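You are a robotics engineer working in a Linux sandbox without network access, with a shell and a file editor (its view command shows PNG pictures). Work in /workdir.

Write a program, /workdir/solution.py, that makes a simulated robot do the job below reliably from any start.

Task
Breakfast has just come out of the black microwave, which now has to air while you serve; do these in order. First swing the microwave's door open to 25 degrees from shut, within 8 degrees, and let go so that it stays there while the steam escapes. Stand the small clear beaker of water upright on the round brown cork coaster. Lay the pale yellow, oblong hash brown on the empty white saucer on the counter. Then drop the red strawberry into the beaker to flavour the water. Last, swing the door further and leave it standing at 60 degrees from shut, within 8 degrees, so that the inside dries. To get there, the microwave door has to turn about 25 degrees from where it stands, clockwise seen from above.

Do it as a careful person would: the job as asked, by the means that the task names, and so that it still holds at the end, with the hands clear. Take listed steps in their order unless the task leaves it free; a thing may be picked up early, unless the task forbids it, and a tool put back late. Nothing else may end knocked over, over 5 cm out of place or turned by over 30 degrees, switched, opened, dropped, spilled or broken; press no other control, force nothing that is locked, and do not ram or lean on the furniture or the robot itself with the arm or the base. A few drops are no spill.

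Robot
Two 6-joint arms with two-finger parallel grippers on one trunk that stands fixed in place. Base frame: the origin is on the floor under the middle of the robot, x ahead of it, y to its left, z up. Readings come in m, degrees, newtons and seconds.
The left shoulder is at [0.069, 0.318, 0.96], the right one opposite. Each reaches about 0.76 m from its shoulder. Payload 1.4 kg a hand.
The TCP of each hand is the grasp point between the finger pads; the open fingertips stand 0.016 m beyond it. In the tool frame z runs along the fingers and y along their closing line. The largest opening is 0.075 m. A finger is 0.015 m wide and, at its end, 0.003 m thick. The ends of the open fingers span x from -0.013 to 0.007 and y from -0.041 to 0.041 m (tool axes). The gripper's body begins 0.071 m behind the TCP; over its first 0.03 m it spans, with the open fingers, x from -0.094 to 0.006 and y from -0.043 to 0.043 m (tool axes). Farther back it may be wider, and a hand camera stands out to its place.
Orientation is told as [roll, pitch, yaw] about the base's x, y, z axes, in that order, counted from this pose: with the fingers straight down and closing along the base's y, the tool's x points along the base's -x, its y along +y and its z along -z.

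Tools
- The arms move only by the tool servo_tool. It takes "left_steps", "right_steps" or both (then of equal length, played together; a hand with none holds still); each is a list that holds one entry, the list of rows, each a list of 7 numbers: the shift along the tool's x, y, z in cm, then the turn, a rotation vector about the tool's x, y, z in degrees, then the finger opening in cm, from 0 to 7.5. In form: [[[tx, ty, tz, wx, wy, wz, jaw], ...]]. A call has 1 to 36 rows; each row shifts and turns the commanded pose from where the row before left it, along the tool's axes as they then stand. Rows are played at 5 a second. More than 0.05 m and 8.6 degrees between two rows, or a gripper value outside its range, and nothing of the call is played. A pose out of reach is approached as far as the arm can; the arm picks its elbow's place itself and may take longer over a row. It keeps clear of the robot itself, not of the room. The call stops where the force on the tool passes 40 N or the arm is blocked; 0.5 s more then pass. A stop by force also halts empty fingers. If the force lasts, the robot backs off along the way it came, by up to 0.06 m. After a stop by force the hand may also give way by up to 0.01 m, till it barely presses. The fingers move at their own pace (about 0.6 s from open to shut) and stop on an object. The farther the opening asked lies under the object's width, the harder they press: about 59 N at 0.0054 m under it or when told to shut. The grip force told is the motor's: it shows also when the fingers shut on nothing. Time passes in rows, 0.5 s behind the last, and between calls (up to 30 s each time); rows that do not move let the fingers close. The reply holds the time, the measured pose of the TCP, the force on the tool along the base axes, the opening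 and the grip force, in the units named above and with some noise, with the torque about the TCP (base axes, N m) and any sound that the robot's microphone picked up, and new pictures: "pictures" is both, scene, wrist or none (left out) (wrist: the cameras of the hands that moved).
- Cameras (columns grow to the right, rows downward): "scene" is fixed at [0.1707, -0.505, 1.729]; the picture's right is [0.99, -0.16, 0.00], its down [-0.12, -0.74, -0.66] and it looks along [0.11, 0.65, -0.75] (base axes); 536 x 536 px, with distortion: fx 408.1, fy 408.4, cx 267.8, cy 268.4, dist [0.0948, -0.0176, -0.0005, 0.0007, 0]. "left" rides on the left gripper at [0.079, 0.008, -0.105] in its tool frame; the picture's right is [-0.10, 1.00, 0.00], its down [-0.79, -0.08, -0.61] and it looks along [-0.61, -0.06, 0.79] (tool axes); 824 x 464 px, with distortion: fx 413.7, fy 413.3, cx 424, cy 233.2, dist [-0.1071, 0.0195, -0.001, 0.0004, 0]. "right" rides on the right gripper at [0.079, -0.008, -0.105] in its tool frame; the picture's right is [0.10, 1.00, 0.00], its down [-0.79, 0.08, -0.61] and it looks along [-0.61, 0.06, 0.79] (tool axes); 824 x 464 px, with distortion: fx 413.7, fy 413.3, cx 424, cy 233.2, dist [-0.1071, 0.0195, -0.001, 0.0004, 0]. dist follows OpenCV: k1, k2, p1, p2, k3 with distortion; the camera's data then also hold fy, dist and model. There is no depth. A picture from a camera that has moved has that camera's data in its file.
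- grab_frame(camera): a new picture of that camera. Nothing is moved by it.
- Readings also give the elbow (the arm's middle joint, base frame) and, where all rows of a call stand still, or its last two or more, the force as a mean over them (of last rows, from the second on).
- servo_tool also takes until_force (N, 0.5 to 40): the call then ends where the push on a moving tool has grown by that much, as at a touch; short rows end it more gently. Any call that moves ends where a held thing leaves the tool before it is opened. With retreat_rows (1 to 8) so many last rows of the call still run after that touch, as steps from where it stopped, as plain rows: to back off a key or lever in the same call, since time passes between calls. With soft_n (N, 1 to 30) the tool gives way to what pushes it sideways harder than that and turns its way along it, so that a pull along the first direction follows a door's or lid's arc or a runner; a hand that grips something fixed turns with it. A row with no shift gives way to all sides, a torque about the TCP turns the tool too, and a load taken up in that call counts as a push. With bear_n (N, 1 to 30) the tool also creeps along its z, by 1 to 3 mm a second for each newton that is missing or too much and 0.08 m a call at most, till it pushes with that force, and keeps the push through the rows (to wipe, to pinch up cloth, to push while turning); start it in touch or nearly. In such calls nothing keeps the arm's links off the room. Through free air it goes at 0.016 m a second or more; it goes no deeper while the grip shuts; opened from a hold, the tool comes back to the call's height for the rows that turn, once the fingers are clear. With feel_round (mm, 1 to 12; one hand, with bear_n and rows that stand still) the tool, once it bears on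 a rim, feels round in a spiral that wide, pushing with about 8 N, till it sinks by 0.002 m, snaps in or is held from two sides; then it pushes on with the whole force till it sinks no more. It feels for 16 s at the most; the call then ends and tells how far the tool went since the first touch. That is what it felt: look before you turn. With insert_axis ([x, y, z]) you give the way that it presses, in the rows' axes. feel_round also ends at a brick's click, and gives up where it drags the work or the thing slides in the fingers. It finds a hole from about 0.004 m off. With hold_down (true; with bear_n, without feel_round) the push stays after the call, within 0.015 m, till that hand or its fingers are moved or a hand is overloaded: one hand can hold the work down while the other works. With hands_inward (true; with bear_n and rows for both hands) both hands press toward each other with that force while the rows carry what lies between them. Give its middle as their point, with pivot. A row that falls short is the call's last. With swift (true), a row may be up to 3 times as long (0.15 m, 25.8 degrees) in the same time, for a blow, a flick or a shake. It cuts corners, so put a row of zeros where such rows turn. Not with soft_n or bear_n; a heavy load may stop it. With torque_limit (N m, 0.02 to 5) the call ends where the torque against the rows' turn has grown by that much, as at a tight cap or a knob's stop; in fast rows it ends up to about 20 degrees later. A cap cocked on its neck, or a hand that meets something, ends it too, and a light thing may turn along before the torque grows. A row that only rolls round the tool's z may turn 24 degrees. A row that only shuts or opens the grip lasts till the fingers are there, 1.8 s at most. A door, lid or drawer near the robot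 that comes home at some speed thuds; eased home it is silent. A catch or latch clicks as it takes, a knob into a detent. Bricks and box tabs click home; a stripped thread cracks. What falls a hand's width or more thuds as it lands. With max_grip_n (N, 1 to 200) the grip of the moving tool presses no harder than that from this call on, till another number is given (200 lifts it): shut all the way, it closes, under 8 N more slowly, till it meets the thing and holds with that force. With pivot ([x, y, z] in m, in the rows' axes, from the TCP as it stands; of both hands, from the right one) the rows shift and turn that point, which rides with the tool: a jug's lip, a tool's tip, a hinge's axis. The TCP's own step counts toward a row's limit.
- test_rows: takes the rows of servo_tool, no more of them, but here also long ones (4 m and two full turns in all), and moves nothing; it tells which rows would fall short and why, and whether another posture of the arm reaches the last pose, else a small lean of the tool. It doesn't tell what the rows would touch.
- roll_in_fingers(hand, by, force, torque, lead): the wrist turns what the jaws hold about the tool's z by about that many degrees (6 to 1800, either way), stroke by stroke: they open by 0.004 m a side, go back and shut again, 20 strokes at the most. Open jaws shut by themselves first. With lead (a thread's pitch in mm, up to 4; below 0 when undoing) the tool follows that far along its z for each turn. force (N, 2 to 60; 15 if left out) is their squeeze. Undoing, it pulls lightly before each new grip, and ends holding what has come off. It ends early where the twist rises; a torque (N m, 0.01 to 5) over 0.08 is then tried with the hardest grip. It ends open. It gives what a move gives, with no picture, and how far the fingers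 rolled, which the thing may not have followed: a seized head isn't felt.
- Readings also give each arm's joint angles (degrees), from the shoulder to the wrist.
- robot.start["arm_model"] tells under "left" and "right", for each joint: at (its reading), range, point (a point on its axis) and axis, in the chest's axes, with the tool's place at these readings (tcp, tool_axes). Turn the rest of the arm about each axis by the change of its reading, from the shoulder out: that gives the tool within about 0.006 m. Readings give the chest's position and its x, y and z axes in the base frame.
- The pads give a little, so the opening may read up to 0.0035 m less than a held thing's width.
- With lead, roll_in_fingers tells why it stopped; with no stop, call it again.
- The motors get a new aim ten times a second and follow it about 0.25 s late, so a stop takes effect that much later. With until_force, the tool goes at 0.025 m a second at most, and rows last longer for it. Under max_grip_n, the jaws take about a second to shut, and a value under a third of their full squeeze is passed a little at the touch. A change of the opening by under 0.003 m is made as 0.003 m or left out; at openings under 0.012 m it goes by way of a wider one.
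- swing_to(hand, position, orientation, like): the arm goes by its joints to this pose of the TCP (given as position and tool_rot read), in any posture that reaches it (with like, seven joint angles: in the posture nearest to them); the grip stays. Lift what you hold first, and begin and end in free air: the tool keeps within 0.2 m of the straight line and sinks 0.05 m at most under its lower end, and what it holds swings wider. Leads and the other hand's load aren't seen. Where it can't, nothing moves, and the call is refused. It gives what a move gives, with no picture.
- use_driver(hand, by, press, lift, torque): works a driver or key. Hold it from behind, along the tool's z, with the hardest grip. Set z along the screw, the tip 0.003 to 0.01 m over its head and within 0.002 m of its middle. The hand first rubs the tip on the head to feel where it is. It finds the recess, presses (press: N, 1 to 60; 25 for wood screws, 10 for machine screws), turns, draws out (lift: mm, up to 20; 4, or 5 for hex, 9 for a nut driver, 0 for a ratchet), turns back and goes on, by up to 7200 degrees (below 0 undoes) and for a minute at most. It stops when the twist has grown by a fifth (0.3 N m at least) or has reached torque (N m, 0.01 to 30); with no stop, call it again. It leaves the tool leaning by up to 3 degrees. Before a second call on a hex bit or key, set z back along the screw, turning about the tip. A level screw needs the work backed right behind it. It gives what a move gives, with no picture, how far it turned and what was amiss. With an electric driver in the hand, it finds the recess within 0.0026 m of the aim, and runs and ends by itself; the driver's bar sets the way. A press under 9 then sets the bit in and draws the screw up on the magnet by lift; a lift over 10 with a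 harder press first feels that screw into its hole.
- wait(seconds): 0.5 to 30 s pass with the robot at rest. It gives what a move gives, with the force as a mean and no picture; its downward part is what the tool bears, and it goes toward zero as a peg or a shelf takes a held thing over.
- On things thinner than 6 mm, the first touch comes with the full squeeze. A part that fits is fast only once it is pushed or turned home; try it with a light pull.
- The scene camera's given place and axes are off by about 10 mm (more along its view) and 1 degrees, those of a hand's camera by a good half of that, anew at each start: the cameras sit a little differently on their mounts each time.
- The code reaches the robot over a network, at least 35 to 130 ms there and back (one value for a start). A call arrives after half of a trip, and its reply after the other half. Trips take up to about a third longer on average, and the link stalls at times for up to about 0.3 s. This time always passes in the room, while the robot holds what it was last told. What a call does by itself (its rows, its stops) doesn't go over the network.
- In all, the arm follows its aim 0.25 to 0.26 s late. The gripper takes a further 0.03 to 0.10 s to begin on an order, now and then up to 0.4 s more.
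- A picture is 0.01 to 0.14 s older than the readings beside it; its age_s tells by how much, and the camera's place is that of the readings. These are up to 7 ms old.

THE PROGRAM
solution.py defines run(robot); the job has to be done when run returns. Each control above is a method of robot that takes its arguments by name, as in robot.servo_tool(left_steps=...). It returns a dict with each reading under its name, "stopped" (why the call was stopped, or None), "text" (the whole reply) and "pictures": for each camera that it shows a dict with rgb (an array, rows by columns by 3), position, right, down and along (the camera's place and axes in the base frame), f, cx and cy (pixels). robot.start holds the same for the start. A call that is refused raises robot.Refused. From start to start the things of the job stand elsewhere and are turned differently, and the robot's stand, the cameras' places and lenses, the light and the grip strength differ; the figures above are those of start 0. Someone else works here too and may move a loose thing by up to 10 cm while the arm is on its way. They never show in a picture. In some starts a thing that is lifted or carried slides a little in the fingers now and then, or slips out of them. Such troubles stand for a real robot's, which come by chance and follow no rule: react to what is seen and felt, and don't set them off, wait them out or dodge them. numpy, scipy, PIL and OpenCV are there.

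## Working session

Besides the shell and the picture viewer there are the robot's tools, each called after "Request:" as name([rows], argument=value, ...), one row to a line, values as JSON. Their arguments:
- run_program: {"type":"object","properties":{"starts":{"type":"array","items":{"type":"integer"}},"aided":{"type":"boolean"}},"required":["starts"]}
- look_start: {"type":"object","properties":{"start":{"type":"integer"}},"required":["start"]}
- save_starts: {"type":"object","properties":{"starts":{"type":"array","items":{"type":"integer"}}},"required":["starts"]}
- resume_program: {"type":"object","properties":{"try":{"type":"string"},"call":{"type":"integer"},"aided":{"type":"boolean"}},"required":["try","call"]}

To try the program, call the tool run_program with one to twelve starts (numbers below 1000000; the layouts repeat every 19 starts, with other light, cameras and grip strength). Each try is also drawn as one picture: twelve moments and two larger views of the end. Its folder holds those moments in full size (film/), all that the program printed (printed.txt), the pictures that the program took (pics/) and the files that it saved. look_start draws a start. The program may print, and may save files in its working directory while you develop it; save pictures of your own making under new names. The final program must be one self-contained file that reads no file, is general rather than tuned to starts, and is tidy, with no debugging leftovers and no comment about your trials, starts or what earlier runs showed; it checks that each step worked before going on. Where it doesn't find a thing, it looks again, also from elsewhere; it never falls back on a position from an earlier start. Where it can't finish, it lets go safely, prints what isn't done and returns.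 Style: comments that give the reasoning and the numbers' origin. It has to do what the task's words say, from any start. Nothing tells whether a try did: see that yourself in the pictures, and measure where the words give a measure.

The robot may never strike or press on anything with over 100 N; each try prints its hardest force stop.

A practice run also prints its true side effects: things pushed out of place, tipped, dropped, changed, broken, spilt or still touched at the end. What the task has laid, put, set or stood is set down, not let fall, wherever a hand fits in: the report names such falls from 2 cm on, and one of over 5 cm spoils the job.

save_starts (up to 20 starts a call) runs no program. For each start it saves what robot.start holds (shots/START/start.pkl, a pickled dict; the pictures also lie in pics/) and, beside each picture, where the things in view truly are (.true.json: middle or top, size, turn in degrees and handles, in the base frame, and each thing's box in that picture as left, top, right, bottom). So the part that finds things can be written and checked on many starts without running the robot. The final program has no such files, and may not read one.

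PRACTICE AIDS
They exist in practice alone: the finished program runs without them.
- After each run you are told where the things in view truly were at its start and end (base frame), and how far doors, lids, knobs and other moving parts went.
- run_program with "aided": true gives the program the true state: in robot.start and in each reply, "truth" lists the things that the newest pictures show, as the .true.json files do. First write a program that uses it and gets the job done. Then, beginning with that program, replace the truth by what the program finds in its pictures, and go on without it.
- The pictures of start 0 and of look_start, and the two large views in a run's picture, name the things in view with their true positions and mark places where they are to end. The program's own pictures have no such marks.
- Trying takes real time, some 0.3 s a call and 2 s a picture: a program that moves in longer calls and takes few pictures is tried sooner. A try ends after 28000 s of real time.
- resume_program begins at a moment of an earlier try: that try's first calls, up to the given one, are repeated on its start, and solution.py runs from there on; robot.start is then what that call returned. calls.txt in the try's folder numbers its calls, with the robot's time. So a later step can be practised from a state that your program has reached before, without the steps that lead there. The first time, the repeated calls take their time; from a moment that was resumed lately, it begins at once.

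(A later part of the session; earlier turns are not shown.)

```bash
cd /workdir && cat src/a_geom.py src/d_room.py
```

```text
"""Air the microwave, serve the beaker, the hash brown and the strawberry, open the door wider.

The arms' readings are off by several degrees, so nothing is done on them alone. Each
picture of a hand camera is matched with the outlines of the things, and one Kalman filter
estimates from these outlines both where the things are and how the readings err. Grasps
and paths are searched for with a sphere model of the arm against that map. Every step is
checked in a new picture and done again if it did not work.

Lengths are in m and angles in degrees unless a name says otherwise.
"""
from dataclasses import dataclass

import cv2
import numpy as np
from scipy import ndimage
from scipy.optimize import least_squares
from scipy.spatial.transform import Rotation

UP = np.array([0.0, 0.0, 1.0])


class Trouble(Exception):
    """A step did not work this time; the caller may look again and repeat it."""


class Blocked(Trouble):
    """The hand has met something that the map doesn't show."""


# ----------------------------------------------------------------------------- geometry

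def turn(rotvec):
    """Rotation matrices of rotation vectors (rad)."""
    return Rotation.from_rotvec(rotvec).as_matrix()


def turn_between(start, end):
    """Rotation vectors (rad, base axes) that carry the orientations start to end."""
    return Rotation.from_matrix(end @ np.swapaxes(start, -1, -2)).as_rotvec()


def about_z(angle):
    return turn(np.multiply.outer(np.radians(angle), UP))


def about_y(angle):
    return turn(np.multiply.outer(np.radians(angle), [0.0, 1.0, 0.0]))


FINGERS_DOWN = np.diag([-1.0, 1.0, -1.0])  # the tool's axes at roll, pitch, yaw = 0


def hand_axes(heading, tilt, lean=0):
    """Tool axes with the fingers raised by tilt toward the heading; lean tips the closing line."""
    leaning = turn(np.multiply.outer(np.radians(lean), [1.0, 0.0, 0.0]))
    return about_z(heading) @ leaning @ about_y(-np.asarray(tilt, float)) @ FINGERS_DOWN


def dot(a, b):
    return np.sum(a * b, axis=-1)


def norm(a):
    return np.linalg.norm(a, axis=-1)


def grid(*axes):
    """All combinations of the given values, one flat array for each."""
    return [a.ravel() for a in np.meshgrid(*axes, indexing="ij")]


def straight(start, end, shares):
    """The poses at these shares of the straight way between two poses."""
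    shares = np.asarray(shares)[:, None]
    return (start[0] + shares * (end[0] - start[0]),
            turn(shares * turn_between(start[1], end[1])) @ start[1])


def joined(poses):
    """One array of positions and one of axes from a list of such pairs."""
    return np.concatenate([pose[0] for pose in poses]), np.concatenate([pose[1] for pose in poses])


def backed_off(pose, distance):
    """The tool pose drawn back along its fingers."""
    return pose[0] - distance * pose[1][..., 2], pose[1]


def raised(pose, height):
    return pose[0] + height * UP, pose[1]


def heading_of(axes):
    return np.degrees(np.arctan2(axes[..., 1, 0], axes[..., 0, 0]))


# --------------------------------------------------------------------------- kinematics
# Link lengths and ranges are those of robot.start["arm_model"], turned back to zero angles.
# The third of its seven joints is fixed and left out. side is +1 (left) or -1 (right).

SHOULDER = np.array([0.06, 0.30, 0.96])  # on the first joint's axis
SHOULDER_AHEAD, UPPER_ARM, FOREARM, FOREARM_ASIDE, WRIST_LINK = 0.02, 0.264, 0.245, 0.06, 0.074
WRIST_TO_TCP = np.array([0.044, 0.0, 0.1663])  # tool axes
JOINT_STOPS = np.array([[-148.0, -88.0, 2.0, -88.0, 2.0, -118.0], [173.0, 118.0, 175.0, 88.0, 178.0, 118.0]])
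# Plans keep off the stops, and off the stretched elbow and wrist, where the arm gets unsteady.
JOINT_LOW = np.array([-145.0, -85.0, 26.0, -86.0, 14.0, -116.0])
JOINT_HIGH = np.array([170.0, 115.0, 170.0, 86.5, 166.0, 116.0])


class Chain:
    """The places and axes of an arm's joints at the joint angles q (one row per posture)."""

    def __init__(self, side, q):
        q = np.radians(np.atleast_2d(q))
        sin, cos = (lambda a: np.sin(a)[:, None]), (lambda a: np.cos(a)[:, None])
        out = np.stack([np.cos(q[:, 0]), -side * np.sin(q[:, 0]), 0 * q[:, 0]], axis=-1)
        across = np.cross(UP, out)
        fore, pitch = q[:, 1] + q[:, 2], q[:, 1] + q[:, 2] + q[:, 3]
        link = sin(pitch) * out + cos(pitch) * UP
        self.flap = cos(pitch) * out - sin(pitch) * UP  # along the fifth joint's axis
        self.base = SHOULDER * [1, side, 1] + 0 * out
        self.shoulder = self.base + SHOULDER_AHEAD * out
        self.elbow = self.shoulder + UPPER_ARM * (sin(q[:, 1]) * out + cos(q[:, 1]) * UP)
        self.bend = self.elbow - FOREARM_ASIDE * (cos(fore) * out - sin(fore) * UP)
        self.knuckle = self.bend + FOREARM * (sin(fore) * out + cos(fore) * UP)
        self.wrist = self.knuckle + WRIST_LINK * link
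        z = sin(q[:, 4]) * link - side * cos(q[:, 4]) * across
        x = cos(q[:, 5]) * self.flap - side * sin(q[:, 5]) * np.cross(z, self.flap)
        self.axes = np.stack([x, np.cross(z, x), z], axis=-1)
        self.tcp = self.wrist + self.axes @ WRIST_TO_TCP
        self.joint_axes = np.stack([0 * out - side * UP, across, across, across,
                                    -side * self.flap, -side * z], axis=1)
        self.joint_points = np.stack([self.base, self.shoulder, self.elbow, self.knuckle,
                                      self.wrist, self.wrist], axis=1)

    def jacobian(self):
        """Turn and shift of the TCP (6 rows) for a radian of each joint (6 columns)."""
        shift = np.cross(self.joint_axes, self.tcp[:, None] - self.joint_points)
        return np.swapaxes(np.concatenate([self.joint_axes, shift], axis=-1), 1, 2)


def joints_for(side, tcp, axes):
    """Joint angles for tool poses, elbow up. Out of reach, the elbow comes out stretched."""
    wrist = tcp - axes @ WRIST_TO_TCP - SHOULDER * [1, side, 1]
    azimuth = np.arctan2(wrist[:, 1], wrist[:, 0])
    out = np.stack([np.cos(azimuth), np.sin(azimuth), 0 * azimuth], axis=-1)
    x, z = axes[..., 0], axes[..., 2]
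    pitch = np.arctan2(dot(z, out), z[..., 2]) % (2 * np.pi)
    flap = np.cos(pitch)[:, None] * out - np.sin(pitch)[:, None] * UP
    q5 = np.arccos(np.clip(-side * dot(z, np.cross(UP, out)), -1, 1))
    q6 = np.arctan2(-side * dot(np.cross(flap, x), z), dot(flap, x))
    ahead = dot(wrist, out) - SHOULDER_AHEAD - WRIST_LINK * np.sin(pitch)
    above = wrist[:, 2] - WRIST_LINK * np.cos(pitch)
    fore = np.hypot(FOREARM, FOREARM_ASIDE)
    bend = np.arccos(np.clip((ahead ** 2 + above ** 2 - UPPER_ARM ** 2 - fore ** 2)
                             / (2 * UPPER_ARM * fore), -1, 1))
    q2 = np.arctan2(ahead, above) - np.arctan2(fore * np.sin(bend), UPPER_ARM + fore * np.cos(bend))
    q3 = bend + np.arctan2(FOREARM_ASIDE, FOREARM)
    return np.degrees(np.stack([-side * azimuth, q2, q3, pitch - q2 - q3, q5, q6], axis=-1))


def joint_room(q):
    """Degrees left to the nearest joint limit; below 0 the posture can't be reached."""
    return np.minimum(q - JOINT_LOW, JOINT_HIGH - q).min(axis=-1)


def off_the_stops(side, q, margin):
    """The postures kept this far from the joints' stops; the arm makes up the TCP's place."""
    low, high = JOINT_STOPS + [[margin], [-margin]]
    tcp = Chain(side, q).tcp
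    for _ in range(3):
        q = np.clip(q, low, high)
        chain = Chain(side, q)
        inverse = np.linalg.pinv(chain.jacobian()[:, 3:, :3], rcond=0.05)
        q[:, :3] += np.degrees(dot(inverse, (tcp - chain.tcp)[:, None]))
    return np.clip(q, low, high)


# How the readings err: a sum of terms, each with a weight of unit variance that the filter
# estimates. The spreads come from comparing readings with poses fitted to pictures: the
# three wrist joints' zeros make most of the 2 to 6 degrees, and at the arm's rest posture
# they turn the tool without shifting it.
JOINT_ZERO_SPREAD = np.radians([0.3, 0.5, 0.3, 2.3, 1.4, 2.0])
REST_POSTURE = [0.0, 8.0, 118.0, 54.0, 90.0, 0.0]
ERROR_TERMS = 17
# What these terms leave over (turn in rad, shift) changes smoothly over about 0.12 m.
LOCAL_SPREAD = np.array([0.005, 0.005, 0.005, 0.0012, 0.0012, 0.0012])
LOCAL_RANGE = 0.12


def error_terms(side, chain):
    """Turn and shift of the true tool from the read one (6 rows) for each term (columns)."""
    count = len(chain.tcp)
    jacobian = chain.jacobian()
    at_rest = Chain(side, REST_POSTURE).jacobian() * np.array([0, 0, 0, 1, 1, 1])[:, None]
    zeros = (jacobian - at_rest) * JOINT_ZERO_SPREAD
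    # The hand's weight (about 10 N, 0.05 m out from the wrist) bends the wrist 1 degree per N m.
    lever = (chain.wrist + 0.05 * chain.axes[..., 2])[:, None] - chain.joint_points[:, 3:5]
    torque = dot(np.cross(lever, -10.0 * UP), chain.joint_axes[:, 3:5])
    sag = jacobian[:, :, 3:5] * np.radians(torque)[:, None]
    unit = np.broadcast_to(np.eye(3), (count, 3, 3))
    swept = np.swapaxes(np.cross(unit, (chain.tcp - chain.base)[:, None]), 1, 2)
    stand_turn = np.concatenate([unit, swept], axis=1) * np.radians(0.4)
    stand_shift = np.concatenate([0 * unit, unit], axis=1) * 0.003
    mount_turn = np.concatenate([chain.axes, 0 * unit], axis=1) * np.radians(0.4)
    return np.concatenate([zeros, sag, stand_turn, stand_shift, mount_turn], axis=2)


# ---------------------------------------------------------------------------- obstacles

class Clutter:
    """The unknown things on the counter: a block from which each picture carves what it
    shows to be empty, namely the whole line of sight to every pixel of bare counter."""
    STEP = 0.005
    CORNER = np.array([0.33, -0.40, 0.0])  # z counts from the counter
    SIZE = (90, 146, 56)  # up to x = 0.78, to the microwave's side, and 0.28 high

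    def __init__(self, world):
        self.world = world
        self.heights = np.full(self.SIZE[:2], self.SIZE[2])  # in steps
        self.black = np.ones(self.SIZE, bool)  # cells that every picture has shown black
        self.solid = np.ones(self.SIZE, bool)
        self.field = None

    def carve(self, view):
        world = self.world
        light, red, blue = view.channels
        shade = np.clip(light, -0.9, 0.15)
        bare = (light > -1.1) & (abs(red + 0.13 * shade) < 0.09) & (abs(blue - 0.17 * shade) < 0.09)
        # An erosion by about 2 mm removes speckles, and allows for the error of the camera's place.
        patch = np.ones((2 * round(0.55 / max(view.camera[0][2] - world.level, 0.1)) + 1,) * 2)
        bare = cv2.erode(bare.astype(np.uint8), patch) * view.free
        # Black is what is dark over a wide patch, unlike the stripes of the wooden boards.
        lit = ndimage.grey_closing(cv2.medianBlur((light > -1.8).astype(np.uint8), 5), 3 * len(patch))
        lit = cv2.erode(lit, patch) * view.free
        # The line of sight to a known thing is empty as far as that thing.
        empty_to = np.where(bare, 9.0, 0.0).astype(np.float32)
        cells = np.argwhere(self.solid)
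        points = self.CORNER + (cells + 0.5) * self.STEP + world.level * UP
        empty = np.zeros(len(cells), bool)
        for thing in world.standing():
            corners = world.points(thing.shape)
            if thing.fresh and view.depth(corners).min() > 0.03:
                empty_to = np.maximum(empty_to, view.cover(corners) * view.free
                                      * np.float32(np.median(view.depth(corners))))
            foot = cv2.convexHull(corners[:, :2].astype(np.float32))
            low = np.flatnonzero((cells[:, 2] == 0) & (norm((points - corners.mean(axis=0))[:, :2]) < 0.08))
            empty[low] |= np.array([cv2.pointPolygonTest(foot, tuple(point), True) > -0.006
                                    for point in points[low, :2]], bool)
        column, row = np.round(view.project(points)).astype(int).T
        depth = view.depth(points)
        inside = (column >= 0) & (column < view.size[0]) & (row >= 0) & (row < view.size[1]) & (depth > 0.03)
        pixels = row[inside], column[inside]
        empty[inside] |= depth[inside] < empty_to[pixels]
        self.black[tuple(cells[inside].T)] &= ~empty[inside] & (lit[pixels] == 0)
        # Things stand on the counter, so a column ends at its lowest empty cell.
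        np.minimum.at(self.heights, tuple(cells[empty, :2].T), cells[empty, 2])
        heights = ndimage.grey_opening(self.heights, 3)  # no thing is thinner than 3 steps
        # But the black coffee dripper overhangs its foot, by up to 9 steps at its rim, 24 steps up.
        for level in range(self.SIZE[2]):
            aside = ndimage.distance_transform_edt(heights <= level) if heights.max() > level else np.inf
            self.solid[..., level] &= aside <= min(level / 2, 9) * (level < 24) * self.black[..., level]
        self.field = None

    def distance(self, points):
        if self.field is None:
            # Before a black background an overhang comes out too wide, so it counts as 2 steps less.
            solid = ndimage.grey_opening(self.solid, (3, 3, 1))
            self.field = (np.minimum(ndimage.distance_transform_edt(np.cumprod(solid, axis=2) == 0),
                                     ndimage.distance_transform_edt(~solid) + 2) - 0.5) * self.STEP
        cells = (points - self.CORNER - self.world.level * UP) / self.STEP - 0.5
        within = np.clip(cells, 0, np.array(self.SIZE) - 1)
        inner = ndimage.map_coordinates(self.field, np.moveaxis(within, -1, 0), order=1)
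        return np.where(inner > 0, np.hypot(inner, norm(cells - within) * self.STEP),
                        inner + norm(cells - within) * self.STEP)


def box_distance(points, low, high):
    beyond = np.maximum(np.subtract(low, points), np.subtract(points, high))
    return norm(np.maximum(beyond, 0)) + np.minimum(beyond.max(axis=-1), 0)


def post_distance(points, foot, radius, height):
    """Distance to an upright cylinder."""
    offset = points - foot
    return box_distance(np.stack([norm(offset[..., :2]), offset[..., 2]], axis=-1),
                        [-1, 0], [radius, height])


# The kitchen in the microwave's axes (low and high corner), measured in the scene pictures.
FURNITURE = (
    OVEN_BOX,
    ([-0.023, -0.462, 0.14], [0.0, -0.42, 0.184]),  # the microwave's dial
    ([0.05, -2.0, 0.37], [1.0, 1.0, 2.0]),  # wall cabinet
    ([-0.08, -2.0, 0.26], [1.0, -1.15, 2.0]),  # shelf in the right corner
    ([-0.14, 0.0, 0.0], [1.0, 1.0, 0.16]),  # what stands left of the microwave
    ([-2.0, 0.12, -1.0], [1.0, 1.0, 2.0]),  # left wall
    ([-2.0, -0.6, -1.0], [-0.60, 1.0, 0.36]),  # stove and kettle behind the left arm
)
COUNTER_BOX = ([-0.185, -2.0, -1.0], [1.0, 1.0, 0.0])
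BEAKER_MARGIN = 0.01  # a touch on its rim tips it, so it gets room for all errors together
# The robot's own stand (base frame): the plate under the arms and the camera mast.
ROBOT_STAND = (([-0.3, -0.5, 0.0], [0.13, 0.5, 0.9]), ([-0.03, -0.03, 0.0], [0.03, 0.03, 2.0]))

# The hand as spheres (x, y, z, radius) in tool axes, from the given sizes and from pictures.
# A finger's sections: z, far edge x (the near edge is at 0.007) and thickness.
FINGER_SECTIONS = ((0.0145, -0.005, 0.003), (0.007, -0.011, 0.005), (-0.003, -0.019, 0.007),
                   (-0.012, -0.026, 0.009), (-0.021, -0.035, 0.012), (-0.031, -0.045, 0.016),
                   (-0.042, -0.059, 0.020), (-0.053, -0.077, 0.023))
FINGER_SPHERES = np.array([[x, thick / 2, z, thick / 2] for z, far, thick in FINGER_SECTIONS
                           for x in (0.007 - thick / 2, far + thick / 2)]
                          + [[x, 0.013, -0.064, 0.013] for x in (-0.035, -0.083)]  # its base
                          + [[x, 0.021, -0.062, 0.006] for x in (0.002, -0.089)])  # and outer corners
BODY_SPHERES = np.array([[x, y, -0.082, 0.022] for x in (-0.075, -0.044, -0.013) for y in (-0.024, 0.024)]
                        + [[-0.044, 0, -0.125, 0.036], [-0.044, 0, -0.166, 0.036],  # wrist motors
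                           [0.02, 0, -0.12, 0.022], [0.055, 0, -0.12, 0.022], [0.091, 0, -0.118, 0.029]])


def arm_spheres(side, position, axes, gap, load=np.zeros((0, 4))):
    """Centres (one row of them per pose) and radii of the load, the hand and the arm."""
    finger = FINGER_SPHERES + [0, gap / 2, 0, 0]
    tool = np.concatenate([load, finger, finger * [1, -1, 1, 1], BODY_SPHERES])
    chain = Chain(side, joints_for(side, position, axes))
    links = [(chain.wrist - 0.06 * chain.flap, 0.04), (chain.knuckle, 0.04)]
    links += [(chain.knuckle + share * (chain.bend - chain.knuckle), 0.036) for share in (0.2, 0.4, 0.6, 0.8)]
    links += [(chain.elbow + share * (chain.shoulder - chain.elbow), 0.045) for share in (0, 0.25, 0.5, 0.75, 1)]
    centres = np.concatenate([position[:, None] + tool[:, :3] @ np.swapaxes(axes, 1, 2),
                              np.stack([centre for centre, _ in links], axis=1)], axis=1)
    return centres, np.concatenate([tool[:, 3], [radius for _, radius in links]])


def load_spheres(shape, position, axes):
    """A held thing at this pose in the tool, as small spheres on its surface."""
    points = shape.points[::max(len(shape.points) // 24, 1)] @ axes.T + position
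    if shape is BEAKER:  # its points are two rings, so the wall between them is added
        points = np.concatenate([points, (points[:12] + points[12:]) / 2])
    return np.concatenate([points, np.full((len(points), 1), 0.001)], axis=1)


class Room:
    """Answers how far an arm is from everything that it must not touch."""
    # Before the microwave is found, it is taken to stand as near as the arms have room for.
    NEAREST_OVEN = (np.array([0.42, 0.80, COUNTER_HEIGHT]), np.eye(3))

    def __init__(self, world):
        self.world = world
        self.clutter = None

    def distance(self, points, without, door_angles):
        world = self.world
        hinge, axes = world.pose(OVEN) if world.oven.known else self.NEAREST_OVEN
        local = (points - hinge) @ axes
        parts = [box_distance(local, *box) for box in FURNITURE]
        on_door = local @ about_z(-door_angles)
        parts.append(box_distance(on_door, *DOOR_BOX))
        if HANDLE not in without:
            parts.append(post_distance(on_door, HANDLE_AT + HANDLE_FOOT * UP, HANDLE_RADIUS,
                                       HANDLE_TOP - HANDLE_FOOT))
        for thing in world.standing():
            if thing.shape not in without:
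                shape = thing.shape
                position, turned = world.pose(shape)
                if shape is HASH_BROWN:
                    parts.append(box_distance((points - position) @ turned,
                                              shape.points.min(axis=0), shape.points.max(axis=0)))
                else:
                    parts.append(post_distance(points, position, shape.radius, shape.height)
                                 - BEAKER_MARGIN * (shape is BEAKER))
        # Before the survey, anything as tall as the beaker may stand anywhere on the counter.
        parts.append(self.clutter.distance(points) if self.clutter else
                     box_distance(local, COUNTER_BOX[0], [1.0, 1.0, BEAKER.height]))
        return np.min(parts, axis=0), box_distance(local, *COUNTER_BOX)

    def clearance(self, hand, position, axes, gap=None, load=None, without=(), door_angles=None):
        """The least distance for each tool pose.

        The fingers and their load are meant to come close to the counter, so for them it
        counts as 0.015 farther away than it is, as long as they are above it.
        """
        load = hand.load_spheres() if load is None else load
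        centres, radii = arm_spheres(hand.side, position, axes, hand.gap if gap is None else gap, load)
        door_angles = self.world.door_angle if door_angles is None else door_angles
        others, counter = self.distance(centres, without, door_angles)
        counter = counter - radii
        gripping = len(load) + 2 * len(FINGER_SPHERES)
        counter[:, :gripping] += 0.015 * (counter[:, :gripping] > -0.004)
        parts = [others - radii, counter]
        # The robot itself: its stand, the other arm, and the hand against its own upper arm.
        parts += [box_distance(centres[:, :-2], *box) - radii[:-2] for box in ROBOT_STAND]
        other_centres, other_radii = hand.other.spheres()
        thick = other_radii > 0.01
        parts += [norm(centres - centre) - radii - radius - 0.02
                  for centre, radius in zip(other_centres[0, thick], other_radii[thick])]
        parts += [norm(centres[:, :-11] - centres[:, link, None]) - radii[:-11] - radii[link]
                  for link in (-1, -2, -3, -4)]
        return np.min([part.min(axis=1) for part in parts], axis=0)
```

```bash
cd /workdir && cat src/b_vision.py
```

```text
# ------------------------------------------------------------------------------- things
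# Each thing is a convex body, given as points about the middle of its foot, with a rule
# that tells its colour from the counter's. Sizes are measured on the things themselves.
# The rules get three pictures, all as logarithms relative to the counter in the same
# picture, which removes light and colour cast: brightness, red/green and blue/green.

def ring(radius, height, count=48):
    angle = np.linspace(0, 2 * np.pi, count, endpoint=False) + np.pi / count
    return np.stack([radius * np.cos(angle), radius * np.sin(angle), height + 0 * angle], axis=-1)


def rounded_oblong(length, width, corner, height):
    points = ring(corner, height, 32)
    return points + np.sign(points) * [length / 2 - corner, width / 2 - corner, 0]


def berry_shape():
    """A cone on its side, tip toward -x, a little flattened; x = 0 is its widest part."""
    slices = [(-0.0235, 0.003, 0.0075), (-0.0215, 0.0055, 0.008), (-0.013, 0.0114, 0.0115),
              (-0.004, 0.0153, 0.015), (0.003, 0.0162, 0.0155), (0.009, 0.0145, 0.015),
              (0.0135, 0.0073, 0.014)]  # x, radius, height of the middle
    return np.concatenate([ring(radius, 0, 20)[:, [2, 0, 1]] * [1, 1, 0.94] + [x, 0, height]
                           for x, radius, height in slices])


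def block(low, high):
    return np.stack(grid(*zip(low, high)), axis=-1)


def ramp(value, zero, one):
    return np.clip((value - zero) / (one - zero), 0, 1)


def cork_colour(light, red, blue):
    return ramp(red, 0.0, 0.36) * ramp(red, 0.9, 0.7)  # cork is at 0.36, the berry above 1


def potato_colour(light, red, blue):
    return ramp(blue, 0.0, -0.27) * ramp(red, 0.28, 0.18)  # yellow lacks blue, but isn't red


def berry_colour(light, red, blue):
    """Deep red or leaf green; the closing fills the neutral seam between the two."""
    score = np.maximum(ramp(red, 0.2, 1.0) * ramp(blue, -0.6, -0.35), ramp(red, -0.1, -0.35))
    return cv2.morphologyEx(score, cv2.MORPH_CLOSE, cv2.getStructuringElement(cv2.MORPH_ELLIPSE, (7, 7)))


def china_colour(light, red, blue, typical=0.085):
    """China is bluer than the beige counter by the typical amount, and it isn't dark."""
    pale = blue - 0.7 * red - 0.25 * np.clip(light, -0.5, 0.15)  # shade is warmer, by this slope
    bright = ramp(cv2.erode(light, np.ones((3, 3))), -1.2, -0.8)
    return (np.clip(pale / typical, -0.6, 1.8) + 0.6) * bright - 0.6


def water_colour(light, red, blue):
    return china_colour(light, red, blue, typical=0.14)


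def steel_colour(light, red, blue):
    return ramp(light, -1.5, -0.4)


def black_colour(light, red, blue):
    return ramp(light, -0.5, -1.7)


class Shape:
    """rough is how far (m) the outline in a picture may lie off the model's.

    seen lists the convex parts whose outlines show, where that isn't the whole body.
    """

    def __init__(self, name, points, colour, rough, headings=(0,), seen=None):
        self.name, self.points, self.colour, self.rough = name, points, colour, rough
        self.parts = seen or [points]
        self.seen = np.concatenate(self.parts)
        self.headings = headings  # to be tried in a search; just one for a round thing
        self.height = points[:, 2].max()
        self.radius = norm(points[:, :2]).max()


# The clear wall hardly shows, but the water does, and its surface is a sharp disc.
BEAKER = Shape("beaker", np.concatenate([ring(0.025, 0), ring(0.030, 0.080)]), water_colour, 0.0007,
               seen=[ring(0.0248, 0.0542), np.concatenate([ring(0.025, 0.005), ring(0.028, 0.052)])])
COASTER = Shape("coaster", np.concatenate([ring(0.0455, 0), ring(0.0466, 0.0055)]),
                cork_colour, 0.0003)
# The saucer's underside merges with its shadow, so only the rim counts.
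SAUCER = Shape("saucer", np.concatenate([ring(0.030, 0), ring(0.0625, 0.0242)]), china_colour, 0.0005,
               seen=[ring(0.0625, 0.0242)])
HASH_BROWN = Shape("hash brown",
                   np.concatenate([rounded_oblong(0.0805, 0.0555, 0.018, z) for z in (0.003, 0.013)]
                                  + [rounded_oblong(0.075, 0.050, 0.015, z) for z in (0, 0.016)]),
                   potato_colour, 0.0006, range(0, 180, 45))
STRAWBERRY = Shape("strawberry", berry_shape(), berry_colour, 0.0006, range(0, 360, 60))
IN_SAUCER = 0.013  # this high above the counter the hash brown rests in the saucer
DISHES = (COASTER, SAUCER)
LOOSE_THINGS = (COASTER, SAUCER, HASH_BROWN, STRAWBERRY, BEAKER)

# The microwave in axes of its own: the origin on the counter under the hinge, x into the
# oven, y to the left. The door and its handle turn about z, negatively when it opens.
HANDLE_AT = np.array([-0.038, -0.357, 0.0])
HANDLE_RADIUS, HANDLE_FOOT, HANDLE_TOP = 0.007, 0.065, 0.247
DOOR_BOX = ([0.0, -0.385, 0.015], [0.028, 0.0, 0.297])
OVEN_BOX = ([0.0, -0.493, 0.015], [0.34, 0.0, 0.297])
# The bar's flanks mirror the black door, so it looks 0.001 to 0.002 thinner on each side.
HANDLE = Shape("handle", np.concatenate([ring(HANDLE_RADIUS - 0.0015, z, 16) + HANDLE_AT
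                                         for z in (HANDLE_FOOT, HANDLE_TOP)]), steel_colour, 0.001)
DOOR = Shape("door", block(*DOOR_BOX), black_colour, 0.002)
# The shadow between its feet is as black as the box, and reaches nearly down to the counter.
OVEN = Shape("microwave", block(*OVEN_BOX), black_colour, 0.003, seen=[block([0.0, -0.493, 0.005], OVEN_BOX[1])])

COUNTER_HEIGHT = 0.85  # a first guess only: the filter measures it
# The part of the counter that the hands can work on (x from, x to, y from, y to).
WORKTOP = (0.24, 0.64, -0.33, 0.52)


# ------------------------------------------------------------------------------- vision

# The outer corner of a fingertip, the top of the dark wedge in a picture: x and z are the
# given ends of the fingers, y is from the finger's inner face (half its end's thickness).
FINGERTIP = np.array([0.007, 0.0015, 0.016])
# The finger as its camera sees it, in two convex pieces (tool axes, y from the inner face),
# triangulated from pictures at different openings; and the rail behind the fingers.
FINGER_PIECES = (
    np.array([[0.007, 0, 0.016], [0.007, 0.003, 0.016], [-0.006, 0, 0.016], [-0.006, 0.003, 0.016],
              [0.007, 0.009, -0.013], [0.007, 0, -0.013], [-0.027, 0, -0.013]]),
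    np.array([[0.007, 0.009, -0.013], [0.007, 0, -0.013], [-0.027, 0, -0.013], [-0.05, 0, -0.045],
              [0.007, 0.025, -0.05], [0.007, 0.025, -0.07], [0.007, 0, -0.07], [-0.06, 0, -0.07],
              [-0.03, 0.024, -0.05]]))
RAIL = block([-0.03, -0.045, -0.09], [0.007, 0.045, -0.061])


class View:
    """One picture of a hand camera.

    camera is its estimated true (position, axes); camera_at gives these for a filter state.
    """

    def __init__(self, picture, gap, side=0, camera_at=None):
        self.picture, self.gap, self.side, self.camera_at = picture, gap, side, camera_at
        self.sightings = []
        self.rgb = np.asarray(picture["rgb"], np.float32)
        self.size = np.array(self.rgb.shape[1::-1])
        self.camera = None
        self.free = None  # 1 where the hand is not in the way
        self.channels = None
        self.scores = {}

    def project(self, points, camera=None):
        position, axes = camera or self.camera
        local = (points - position) @ axes
        x, y = np.moveaxis(local[..., :2] / np.maximum(local[..., 2:], 0.005), -1, 0)
        k1, k2, p1, p2, _ = self.picture["dist"]
        r2 = np.minimum(x * x + y * y, 2.0)  # the lens's polynomial holds inside the picture only
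        radial = 1 + k1 * r2 + k2 * r2 * r2
        x, y = (x * radial + 2 * p1 * x * y + p2 * (r2 + 2 * np.minimum(x * x, 2.0)),
                y * radial + 2 * p2 * x * y + p1 * (r2 + 2 * np.minimum(y * y, 2.0)))
        pixels = np.stack([self.picture["f"] * x + self.picture["cx"],
                           self.picture["fy"] * y + self.picture["cy"]], axis=-1)
        return np.clip(pixels, -5000, 5000)

    def depth(self, points):
        return (points - self.camera[0]) @ self.camera[1][:, 2]

    def steepness(self, point):
        """The angle at which the camera looks down on the point."""
        sight = self.camera[0] - point
        return np.degrees(np.arcsin(sight[2] / norm(sight)))

    @staticmethod
    def sample(image, pixels):
        """The image's values at the pixels, 0 outside of it."""
        flat = pixels.reshape(-1, pixels.shape[-2], 2).astype(np.float32)
        return cv2.remap(image, flat, None, cv2.INTER_LINEAR).reshape(pixels.shape[:-1])

    def cover(self, points, camera=None):
        """Mask of the convex hull of the points."""
        mask = np.zeros(self.rgb.shape[:2], np.uint8)
        corners = cv2.convexHull(self.project(points, camera).astype(np.float32))
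        return cv2.fillConvexPoly(mask, np.round(corners).astype(np.int32), 1)

    def mask_hand(self, mount):
        hand = self.cover(RAIL, mount)
        for piece in FINGER_PIECES:
            for side in (-1, 1):
                hand |= self.cover((piece + [0, self.gap / 2, 0]) * [1, side, 1], mount)
        self.free = 1 - cv2.dilate(hand, np.ones((7, 7))).astype(np.float32)

    def take_colours(self, counter_points, usual):
        """Sets the channels relative to the counter, and returns the counter's colour.

        usual is that colour in this camera's first, wide view, or None for that view itself.
        """
        logs = np.log(cv2.GaussianBlur(self.rgb, (0, 0), 1.1) + 8)  # 8: keeps dark grain quiet
        pixels = self.project(counter_points)
        inside = (self.sample(self.free, pixels) > 0.99) & (self.depth(counter_points) > 0.03)
        columns, rows = pixels[inside].astype(int).T
        seen = logs[rows, columns]
        seen = seen[seen[:, 1] > np.log(70)]  # leave out the black things
        if usual is None:
            usual = np.median(logs, axis=(0, 1))
        else:  # and a thing that has been moved there: shade changes the hue by less than this
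            seen = seen[np.ptp(seen - usual, axis=1) < 0.17]
        reference = np.median(seen, axis=0) if len(seen) > 60 else usual
        red, green, blue = np.moveaxis(logs - reference, -1, 0).astype(np.float32)
        self.channels = (np.ascontiguousarray(green), red - green, blue - green)
        return reference

    def score(self, shape):
        if shape.colour not in self.scores:
            self.scores[shape.colour] = shape.colour(*self.channels).astype(np.float32)
        return self.scores[shape.colour]

    def fingertips(self, mount):
        """Pixels of the two open fingers' tips, or None if they don't stand out."""
        grey = cv2.GaussianBlur(self.rgb.max(axis=2), (0, 0), 0.8)
        dark_or_not = np.log(np.clip(grey, 50, 110))
        down, right = np.mgrid[-10:31, -30:31]
        tips = []
        for side in (-1, 1):
            # A wedge with a steep inner and a slanted outer edge, and a brighter band around it.
            out = side * right
            wedge = (down >= 1) & (out > -2 - 0.25 * down) & (out < 2 + 0.6 * down)
            band = (((down <= -2) & (abs(right) < 12))
                    | ((down >= 0) & (abs(out + 10.5 + 0.4 * down) < 3.5))
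                    | ((down >= 0) & (abs(out - 12 - 0.9 * down) < 4)))
            kernel = (band / band.sum() - wedge / wedge.sum()).astype(np.float32)
            match = cv2.filter2D(dark_or_not, -1, kernel, anchor=(30, 10))
            # The mount is off by 5 mm (15 px) on average; search four times as far.
            expected = self.project((FINGERTIP + [0, self.gap / 2, 0]) * [1, side, 1], mount)
            left, top = expected.astype(int) - 65
            _, best, _, (u, v) = cv2.minMaxLoc(match[top:top + 130, left:left + 130])
            if best < 0.55:  # a black tip before the bright counter gives 0.7 to 0.8
                return None
            u, v = u + left, v + top
            patch = grey[v - 12:v + 14, u - 14:u + 15]
            edge = (np.percentile(patch, 8) + np.median(patch[:6, 6:-6])) / 2
            fine = cv2.resize(patch, None, fx=8, fy=8, interpolation=cv2.INTER_CUBIC) < edge
            labels = ndimage.label(fine)[0]
            rows, columns = np.nonzero(labels == labels[8 * 20, 8 * (14 + side)])
            column = columns[rows < rows.min() + 20].mean()
            tips.append([u - 14.5 + (column + 0.5) / 8, v - 12.5 + (rows.min() + 0.5) / 8])
        return np.array(tips)


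# Weights of the samples (half a pixel apart) on one side of an edge, the farthest first.
# The second set answers only weakly to the soft edge of a shadow.
STEP_WEIGHTS = np.array([1, 2, 3, 4, 4, 3, 2, 1]) / 20
SHARP_WEIGHTS = np.array([-3, -3, -2, 0, 3, 6, 9, 9]) / 19


class Sighting:
    """A shape fitted to its outline in one view, starting from the pose (position, axes).

    spread says how far it may be shifted and turned (rad) from there, along and about the
    base axes or those of frame. hidden masks the pixels that other things cover. Deep shade
    changes the colours, so without by_colour any sharp edge counts.
    """
    SAMPLES = 64

    def __init__(self, view, shape, position, axes, spread, hidden=0, frame=np.eye(3),
                 reach=12, by_colour=True):
        self.view, self.shape, self.by_colour = view, shape, by_colour
        self.position, self.axes = position, axes
        self.free = view.free * (1 - hidden)
        self.visible = self.support = self.filled = self.merit = 0.0
        self.local = np.zeros((0, 3))
        middle = shape.seen.mean(axis=0)
        if view.depth(position + axes @ middle) < 0.04:
            return
        change = np.zeros(6)

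        def pose(change):
            step = change * spread
            turned = turn(frame @ step[3:]) @ axes
            return position + frame @ step[:3] + (axes - turned) @ middle, turned

        def misfit(change):
            off = self.residuals(*pose(change)) / self.tolerance
            return np.concatenate([np.sign(off) * np.sqrt(np.log1p(off ** 2)), change])  # Cauchy's loss

        for search in (reach, reach * 2 // 3, 5, 4):
            if not self.find_edges(search):
                return
            change = least_squares(misfit, change, max_nfev=12).x
            self.position, self.axes = pose(change)
        off = abs(self.residuals(self.position, self.axes)) / self.tolerance
        self.merit = np.exp(-off ** 2).sum() / self.SAMPLES
        good = off < 2
        self.local, self.edges, self.normals = self.local[good], self.edges[good], self.normals[good]
        self.support = good.sum() / (self.visible * self.SAMPLES)
        inside = view.cover(shape.seen @ self.axes.T + self.position) * self.free
        self.filled = (view.score(shape) * inside).sum() / max(inside.sum(), 1)

    def residuals(self, position, axes, camera=None):
        """Pixels from the model's outline to the edges found, along the outline's normals."""
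        pixels = self.view.project(self.local @ axes.T + position, camera)
        off = dot(pixels - self.edges, self.normals)
        # How thick the bar looks depends on what it mirrors, so only its length tells its distance.
        return off - off.mean() if self.shape is HANDLE else off

    def outline(self, points, count):
        """Evenly spaced points of a part's outline: model points, pixels and outward normals."""
        view = self.view
        corners = view.project(points @ self.axes.T + self.position)
        hull = cv2.convexHull(corners.astype(np.float32), returnPoints=False).ravel()
        hull = np.append(hull, hull[0])
        sides = np.diff(corners[hull], axis=0)
        # The bar's short ends get a fifth of its points.
        along = np.append(0, np.cumsum(norm(sides) ** (0.7 if self.shape is HANDLE else 1) + 1e-9))
        at = (np.arange(count) + 0.5) / count * along[-1]
        side = np.searchsorted(along, at) - 1
        share = ((at - along[side]) / np.diff(along)[side])[:, None]
        local = points[hull[side]] * (1 - share) + points[hull[side + 1]] * share
        pixels = view.project(local @ self.axes.T + self.position)
        normals = sides[side][:, ::-1] * [1, -1] / (norm(sides[side])[:, None] + 1e-9)
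        return local, pixels, normals * np.sign(dot(normals, pixels - pixels.mean(axis=0)).sum())

    def find_edges(self, search):
        """Looks across the outline, search pixels either way, for the drop in the colour score."""
        view = self.view
        outlines = [self.outline(part, self.SAMPLES // len(self.shape.parts)) for part in self.shape.parts]
        local, pixels, normals = map(np.concatenate, zip(*outlines))
        steps = np.arange(-search - 4, search + 4.1, 0.5)
        tangents = normals[:, ::-1] * [1, -1]
        lines = pixels[:, None] + steps[:, None] * normals[:, None]
        windows = np.lib.stride_tricks.sliding_window_view

        def drop_in(image, weights):  # five lines side by side average the grain away
            profile = np.mean([view.sample(image, lines + k * tangents[:, None])
                               for k in (-3, -1.5, 0, 1.5, 3)], axis=0)
            return windows(profile, 17, axis=1) @ np.concatenate([weights, [0], -weights])

        if self.by_colour:
            drop = drop_in(view.score(self.shape), STEP_WEIGHTS)
        else:  # the gains make 7 % in brightness or 4 % in hue the faintest edge
            drop = norm(np.stack([drop_in(channel, SHARP_WEIGHTS) for channel in view.channels], axis=-1) * [3.5, 6, 6])
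        clear = windows(view.sample(self.free, lines), 17, axis=1).min(axis=-1) > 0.99
        steps = steps[8:-8]
        peak = clear[:, :-2] & clear[:, 2:] & (drop[:, 1:-1] >= np.maximum(drop[:, :-2], drop[:, 2:]))
        # Of several edges the nearer one counts for more.
        merit = np.minimum(drop[:, 1:-1], 0.8) * peak * np.exp(-0.5 * (steps[1:-1] / search) ** 2)
        row, best = np.arange(self.SAMPLES), merit.argmax(axis=1) + 1
        before, top, after = drop[row, best - 1], drop[row, best], drop[row, best + 1]
        offset = steps[best] + 0.25 * (before - after) / np.minimum(before - 2 * top + after, -1e-6)
        seen = clear[:, 2 * search]
        found = seen & (merit.max(axis=1) > 0) & (top > 0.25)
        self.visible = seen.mean()
        self.local, self.normals = local[found], normals[found]
        self.edges = (pixels + offset[:, None] * normals)[found]
        depth = np.median(view.depth(local @ self.axes.T + self.position))
        self.tolerance = 0.5 + self.shape.rough * view.picture["f"] / max(depth, 0.04)  # pixels
        return found.sum() >= 6

    def convincing(self, visible, support):
        if not self.by_colour:  # edges alone say less, so more of them have to fit
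            return self.visible >= visible and self.support >= (1 + support) / 2
        return self.visible >= visible and self.support >= support and self.filled > 0.4


def likely_places(view, shape, level):
    """Up to three places on the worktop where a patch has the shape's colour and size."""
    step = 0.003
    x, y = np.arange(WORKTOP[0] - 0.1, WORKTOP[1] + 0.1, step), \
        np.arange(WORKTOP[2] - 0.1, WORKTOP[3] + 0.1, step)
    part = shape.parts[0]
    height = level + part[part[:, 1] > 0.98 * part[:, 1].max(), 2].mean()  # where it is widest
    plane = np.stack(grid(x, y, [height]), axis=-1).reshape(len(x), len(y), 3)
    pixels = view.project(plane)
    free = view.sample(view.free, pixels) * (view.depth(plane) > 0.04)
    score = view.sample(view.score(shape), pixels) * free
    away = norm(np.moveaxis(np.mgrid[-30:31, -30:31], 0, -1)) * step

    def mean_over(region):
        kernel = (region / region.sum()).astype(np.float32)
        share = cv2.filter2D(free.astype(np.float32), -1, kernel)
        return cv2.filter2D(score.astype(np.float32), -1, kernel) / np.maximum(share, 0.3), share

    inner, share = mean_over(away < 0.8 * part[:, 1].max())
    outer, _ = mean_over(abs(away - norm(part[:, :2]).max() - 0.0115) < 0.0065)
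    contrast = (inner - np.maximum(outer, -0.3)) * ramp(share, 0.3, 0.8) * (inner > 0.25)
    on_top = ((plane[..., 0] > WORKTOP[0]) & (plane[..., 0] < WORKTOP[1])
              & (plane[..., 1] > WORKTOP[2]) & (plane[..., 1] < WORKTOP[3]))
    peaks = on_top & (contrast > 0.25) & (contrast == ndimage.maximum_filter(contrast, 15))
    places = plane[peaks][np.argsort(-contrast[peaks])[:3]]
    # An oblong thing gives a flat peak, so each place is drawn to the middle of its patch.
    for place in places if shape is HASH_BROWN else ():
        for _ in range(4):
            place[:] = plane[(norm(plane - place) < shape.radius) & (score > 0.25)].mean(axis=0)
    return places * [1, 1, 0] + level * UP


def bar_merit(view, hinges, axes):
    """How well each pose of the door shows the handle, a bright upright bar on black."""
    places = hinges + axes @ HANDLE_AT
    sideways = np.cross(UP, places - view.camera[0])
    sideways = 2.2 * HANDLE_RADIUS * sideways / norm(sideways)[:, None]
    along = np.linspace(HANDLE_FOOT + 0.004, HANDLE_TOP - 0.004, 14)
    heights = np.concatenate([along, [HANDLE_FOOT - 0.008, HANDLE_TOP + 0.008]])
    bar = places[:, None] + heights[:, None] * UP
    score = view.score(HANDLE)
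    middle, left, right = (view.sample(score, view.project(bar + k * sideways[:, None]))
                           for k in (0, 1, -1))
    seen = view.sample(view.free, view.project(bar)) * (view.depth(bar) > 0.04)
    ridge = np.clip(middle - np.maximum(left, right), 0, 0.5) * seen
    # The bar must be there all along its length, and must stop at its ends.
    return ridge[:, :-2].sum(axis=1) / np.maximum(seen[:, :-2].sum(axis=1), 10) - 0.2 * ridge[:, -2:].sum(axis=1)


def front_merit(view, hinges):
    """How well each place of the shut door shows the oven's front around the handle."""
    def blackness(x, y, z):  # from -0.5 to 0.5, and 0 where nothing is seen
        pixels = view.project(hinges[:, None] + np.stack(grid(x, y, z), axis=-1))
        return ((view.sample(view.score(DOOR), pixels) - 0.5) * view.sample(view.free, pixels)).mean(axis=1)

    # The distance shows at the foot: black above, the bright counter before it.
    along = np.linspace(-0.47, -0.05, 11)
    foot = 1 + blackness([0], along, [0.03]) - blackness([-0.025], along, [0])
    # The black control panel to its right tells the handle from a strip of wall beside the oven.
    return foot * (blackness([0], np.linspace(-0.48, -0.38, 6), [0.03, 0.07, 0.11]) > 0.15)
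```

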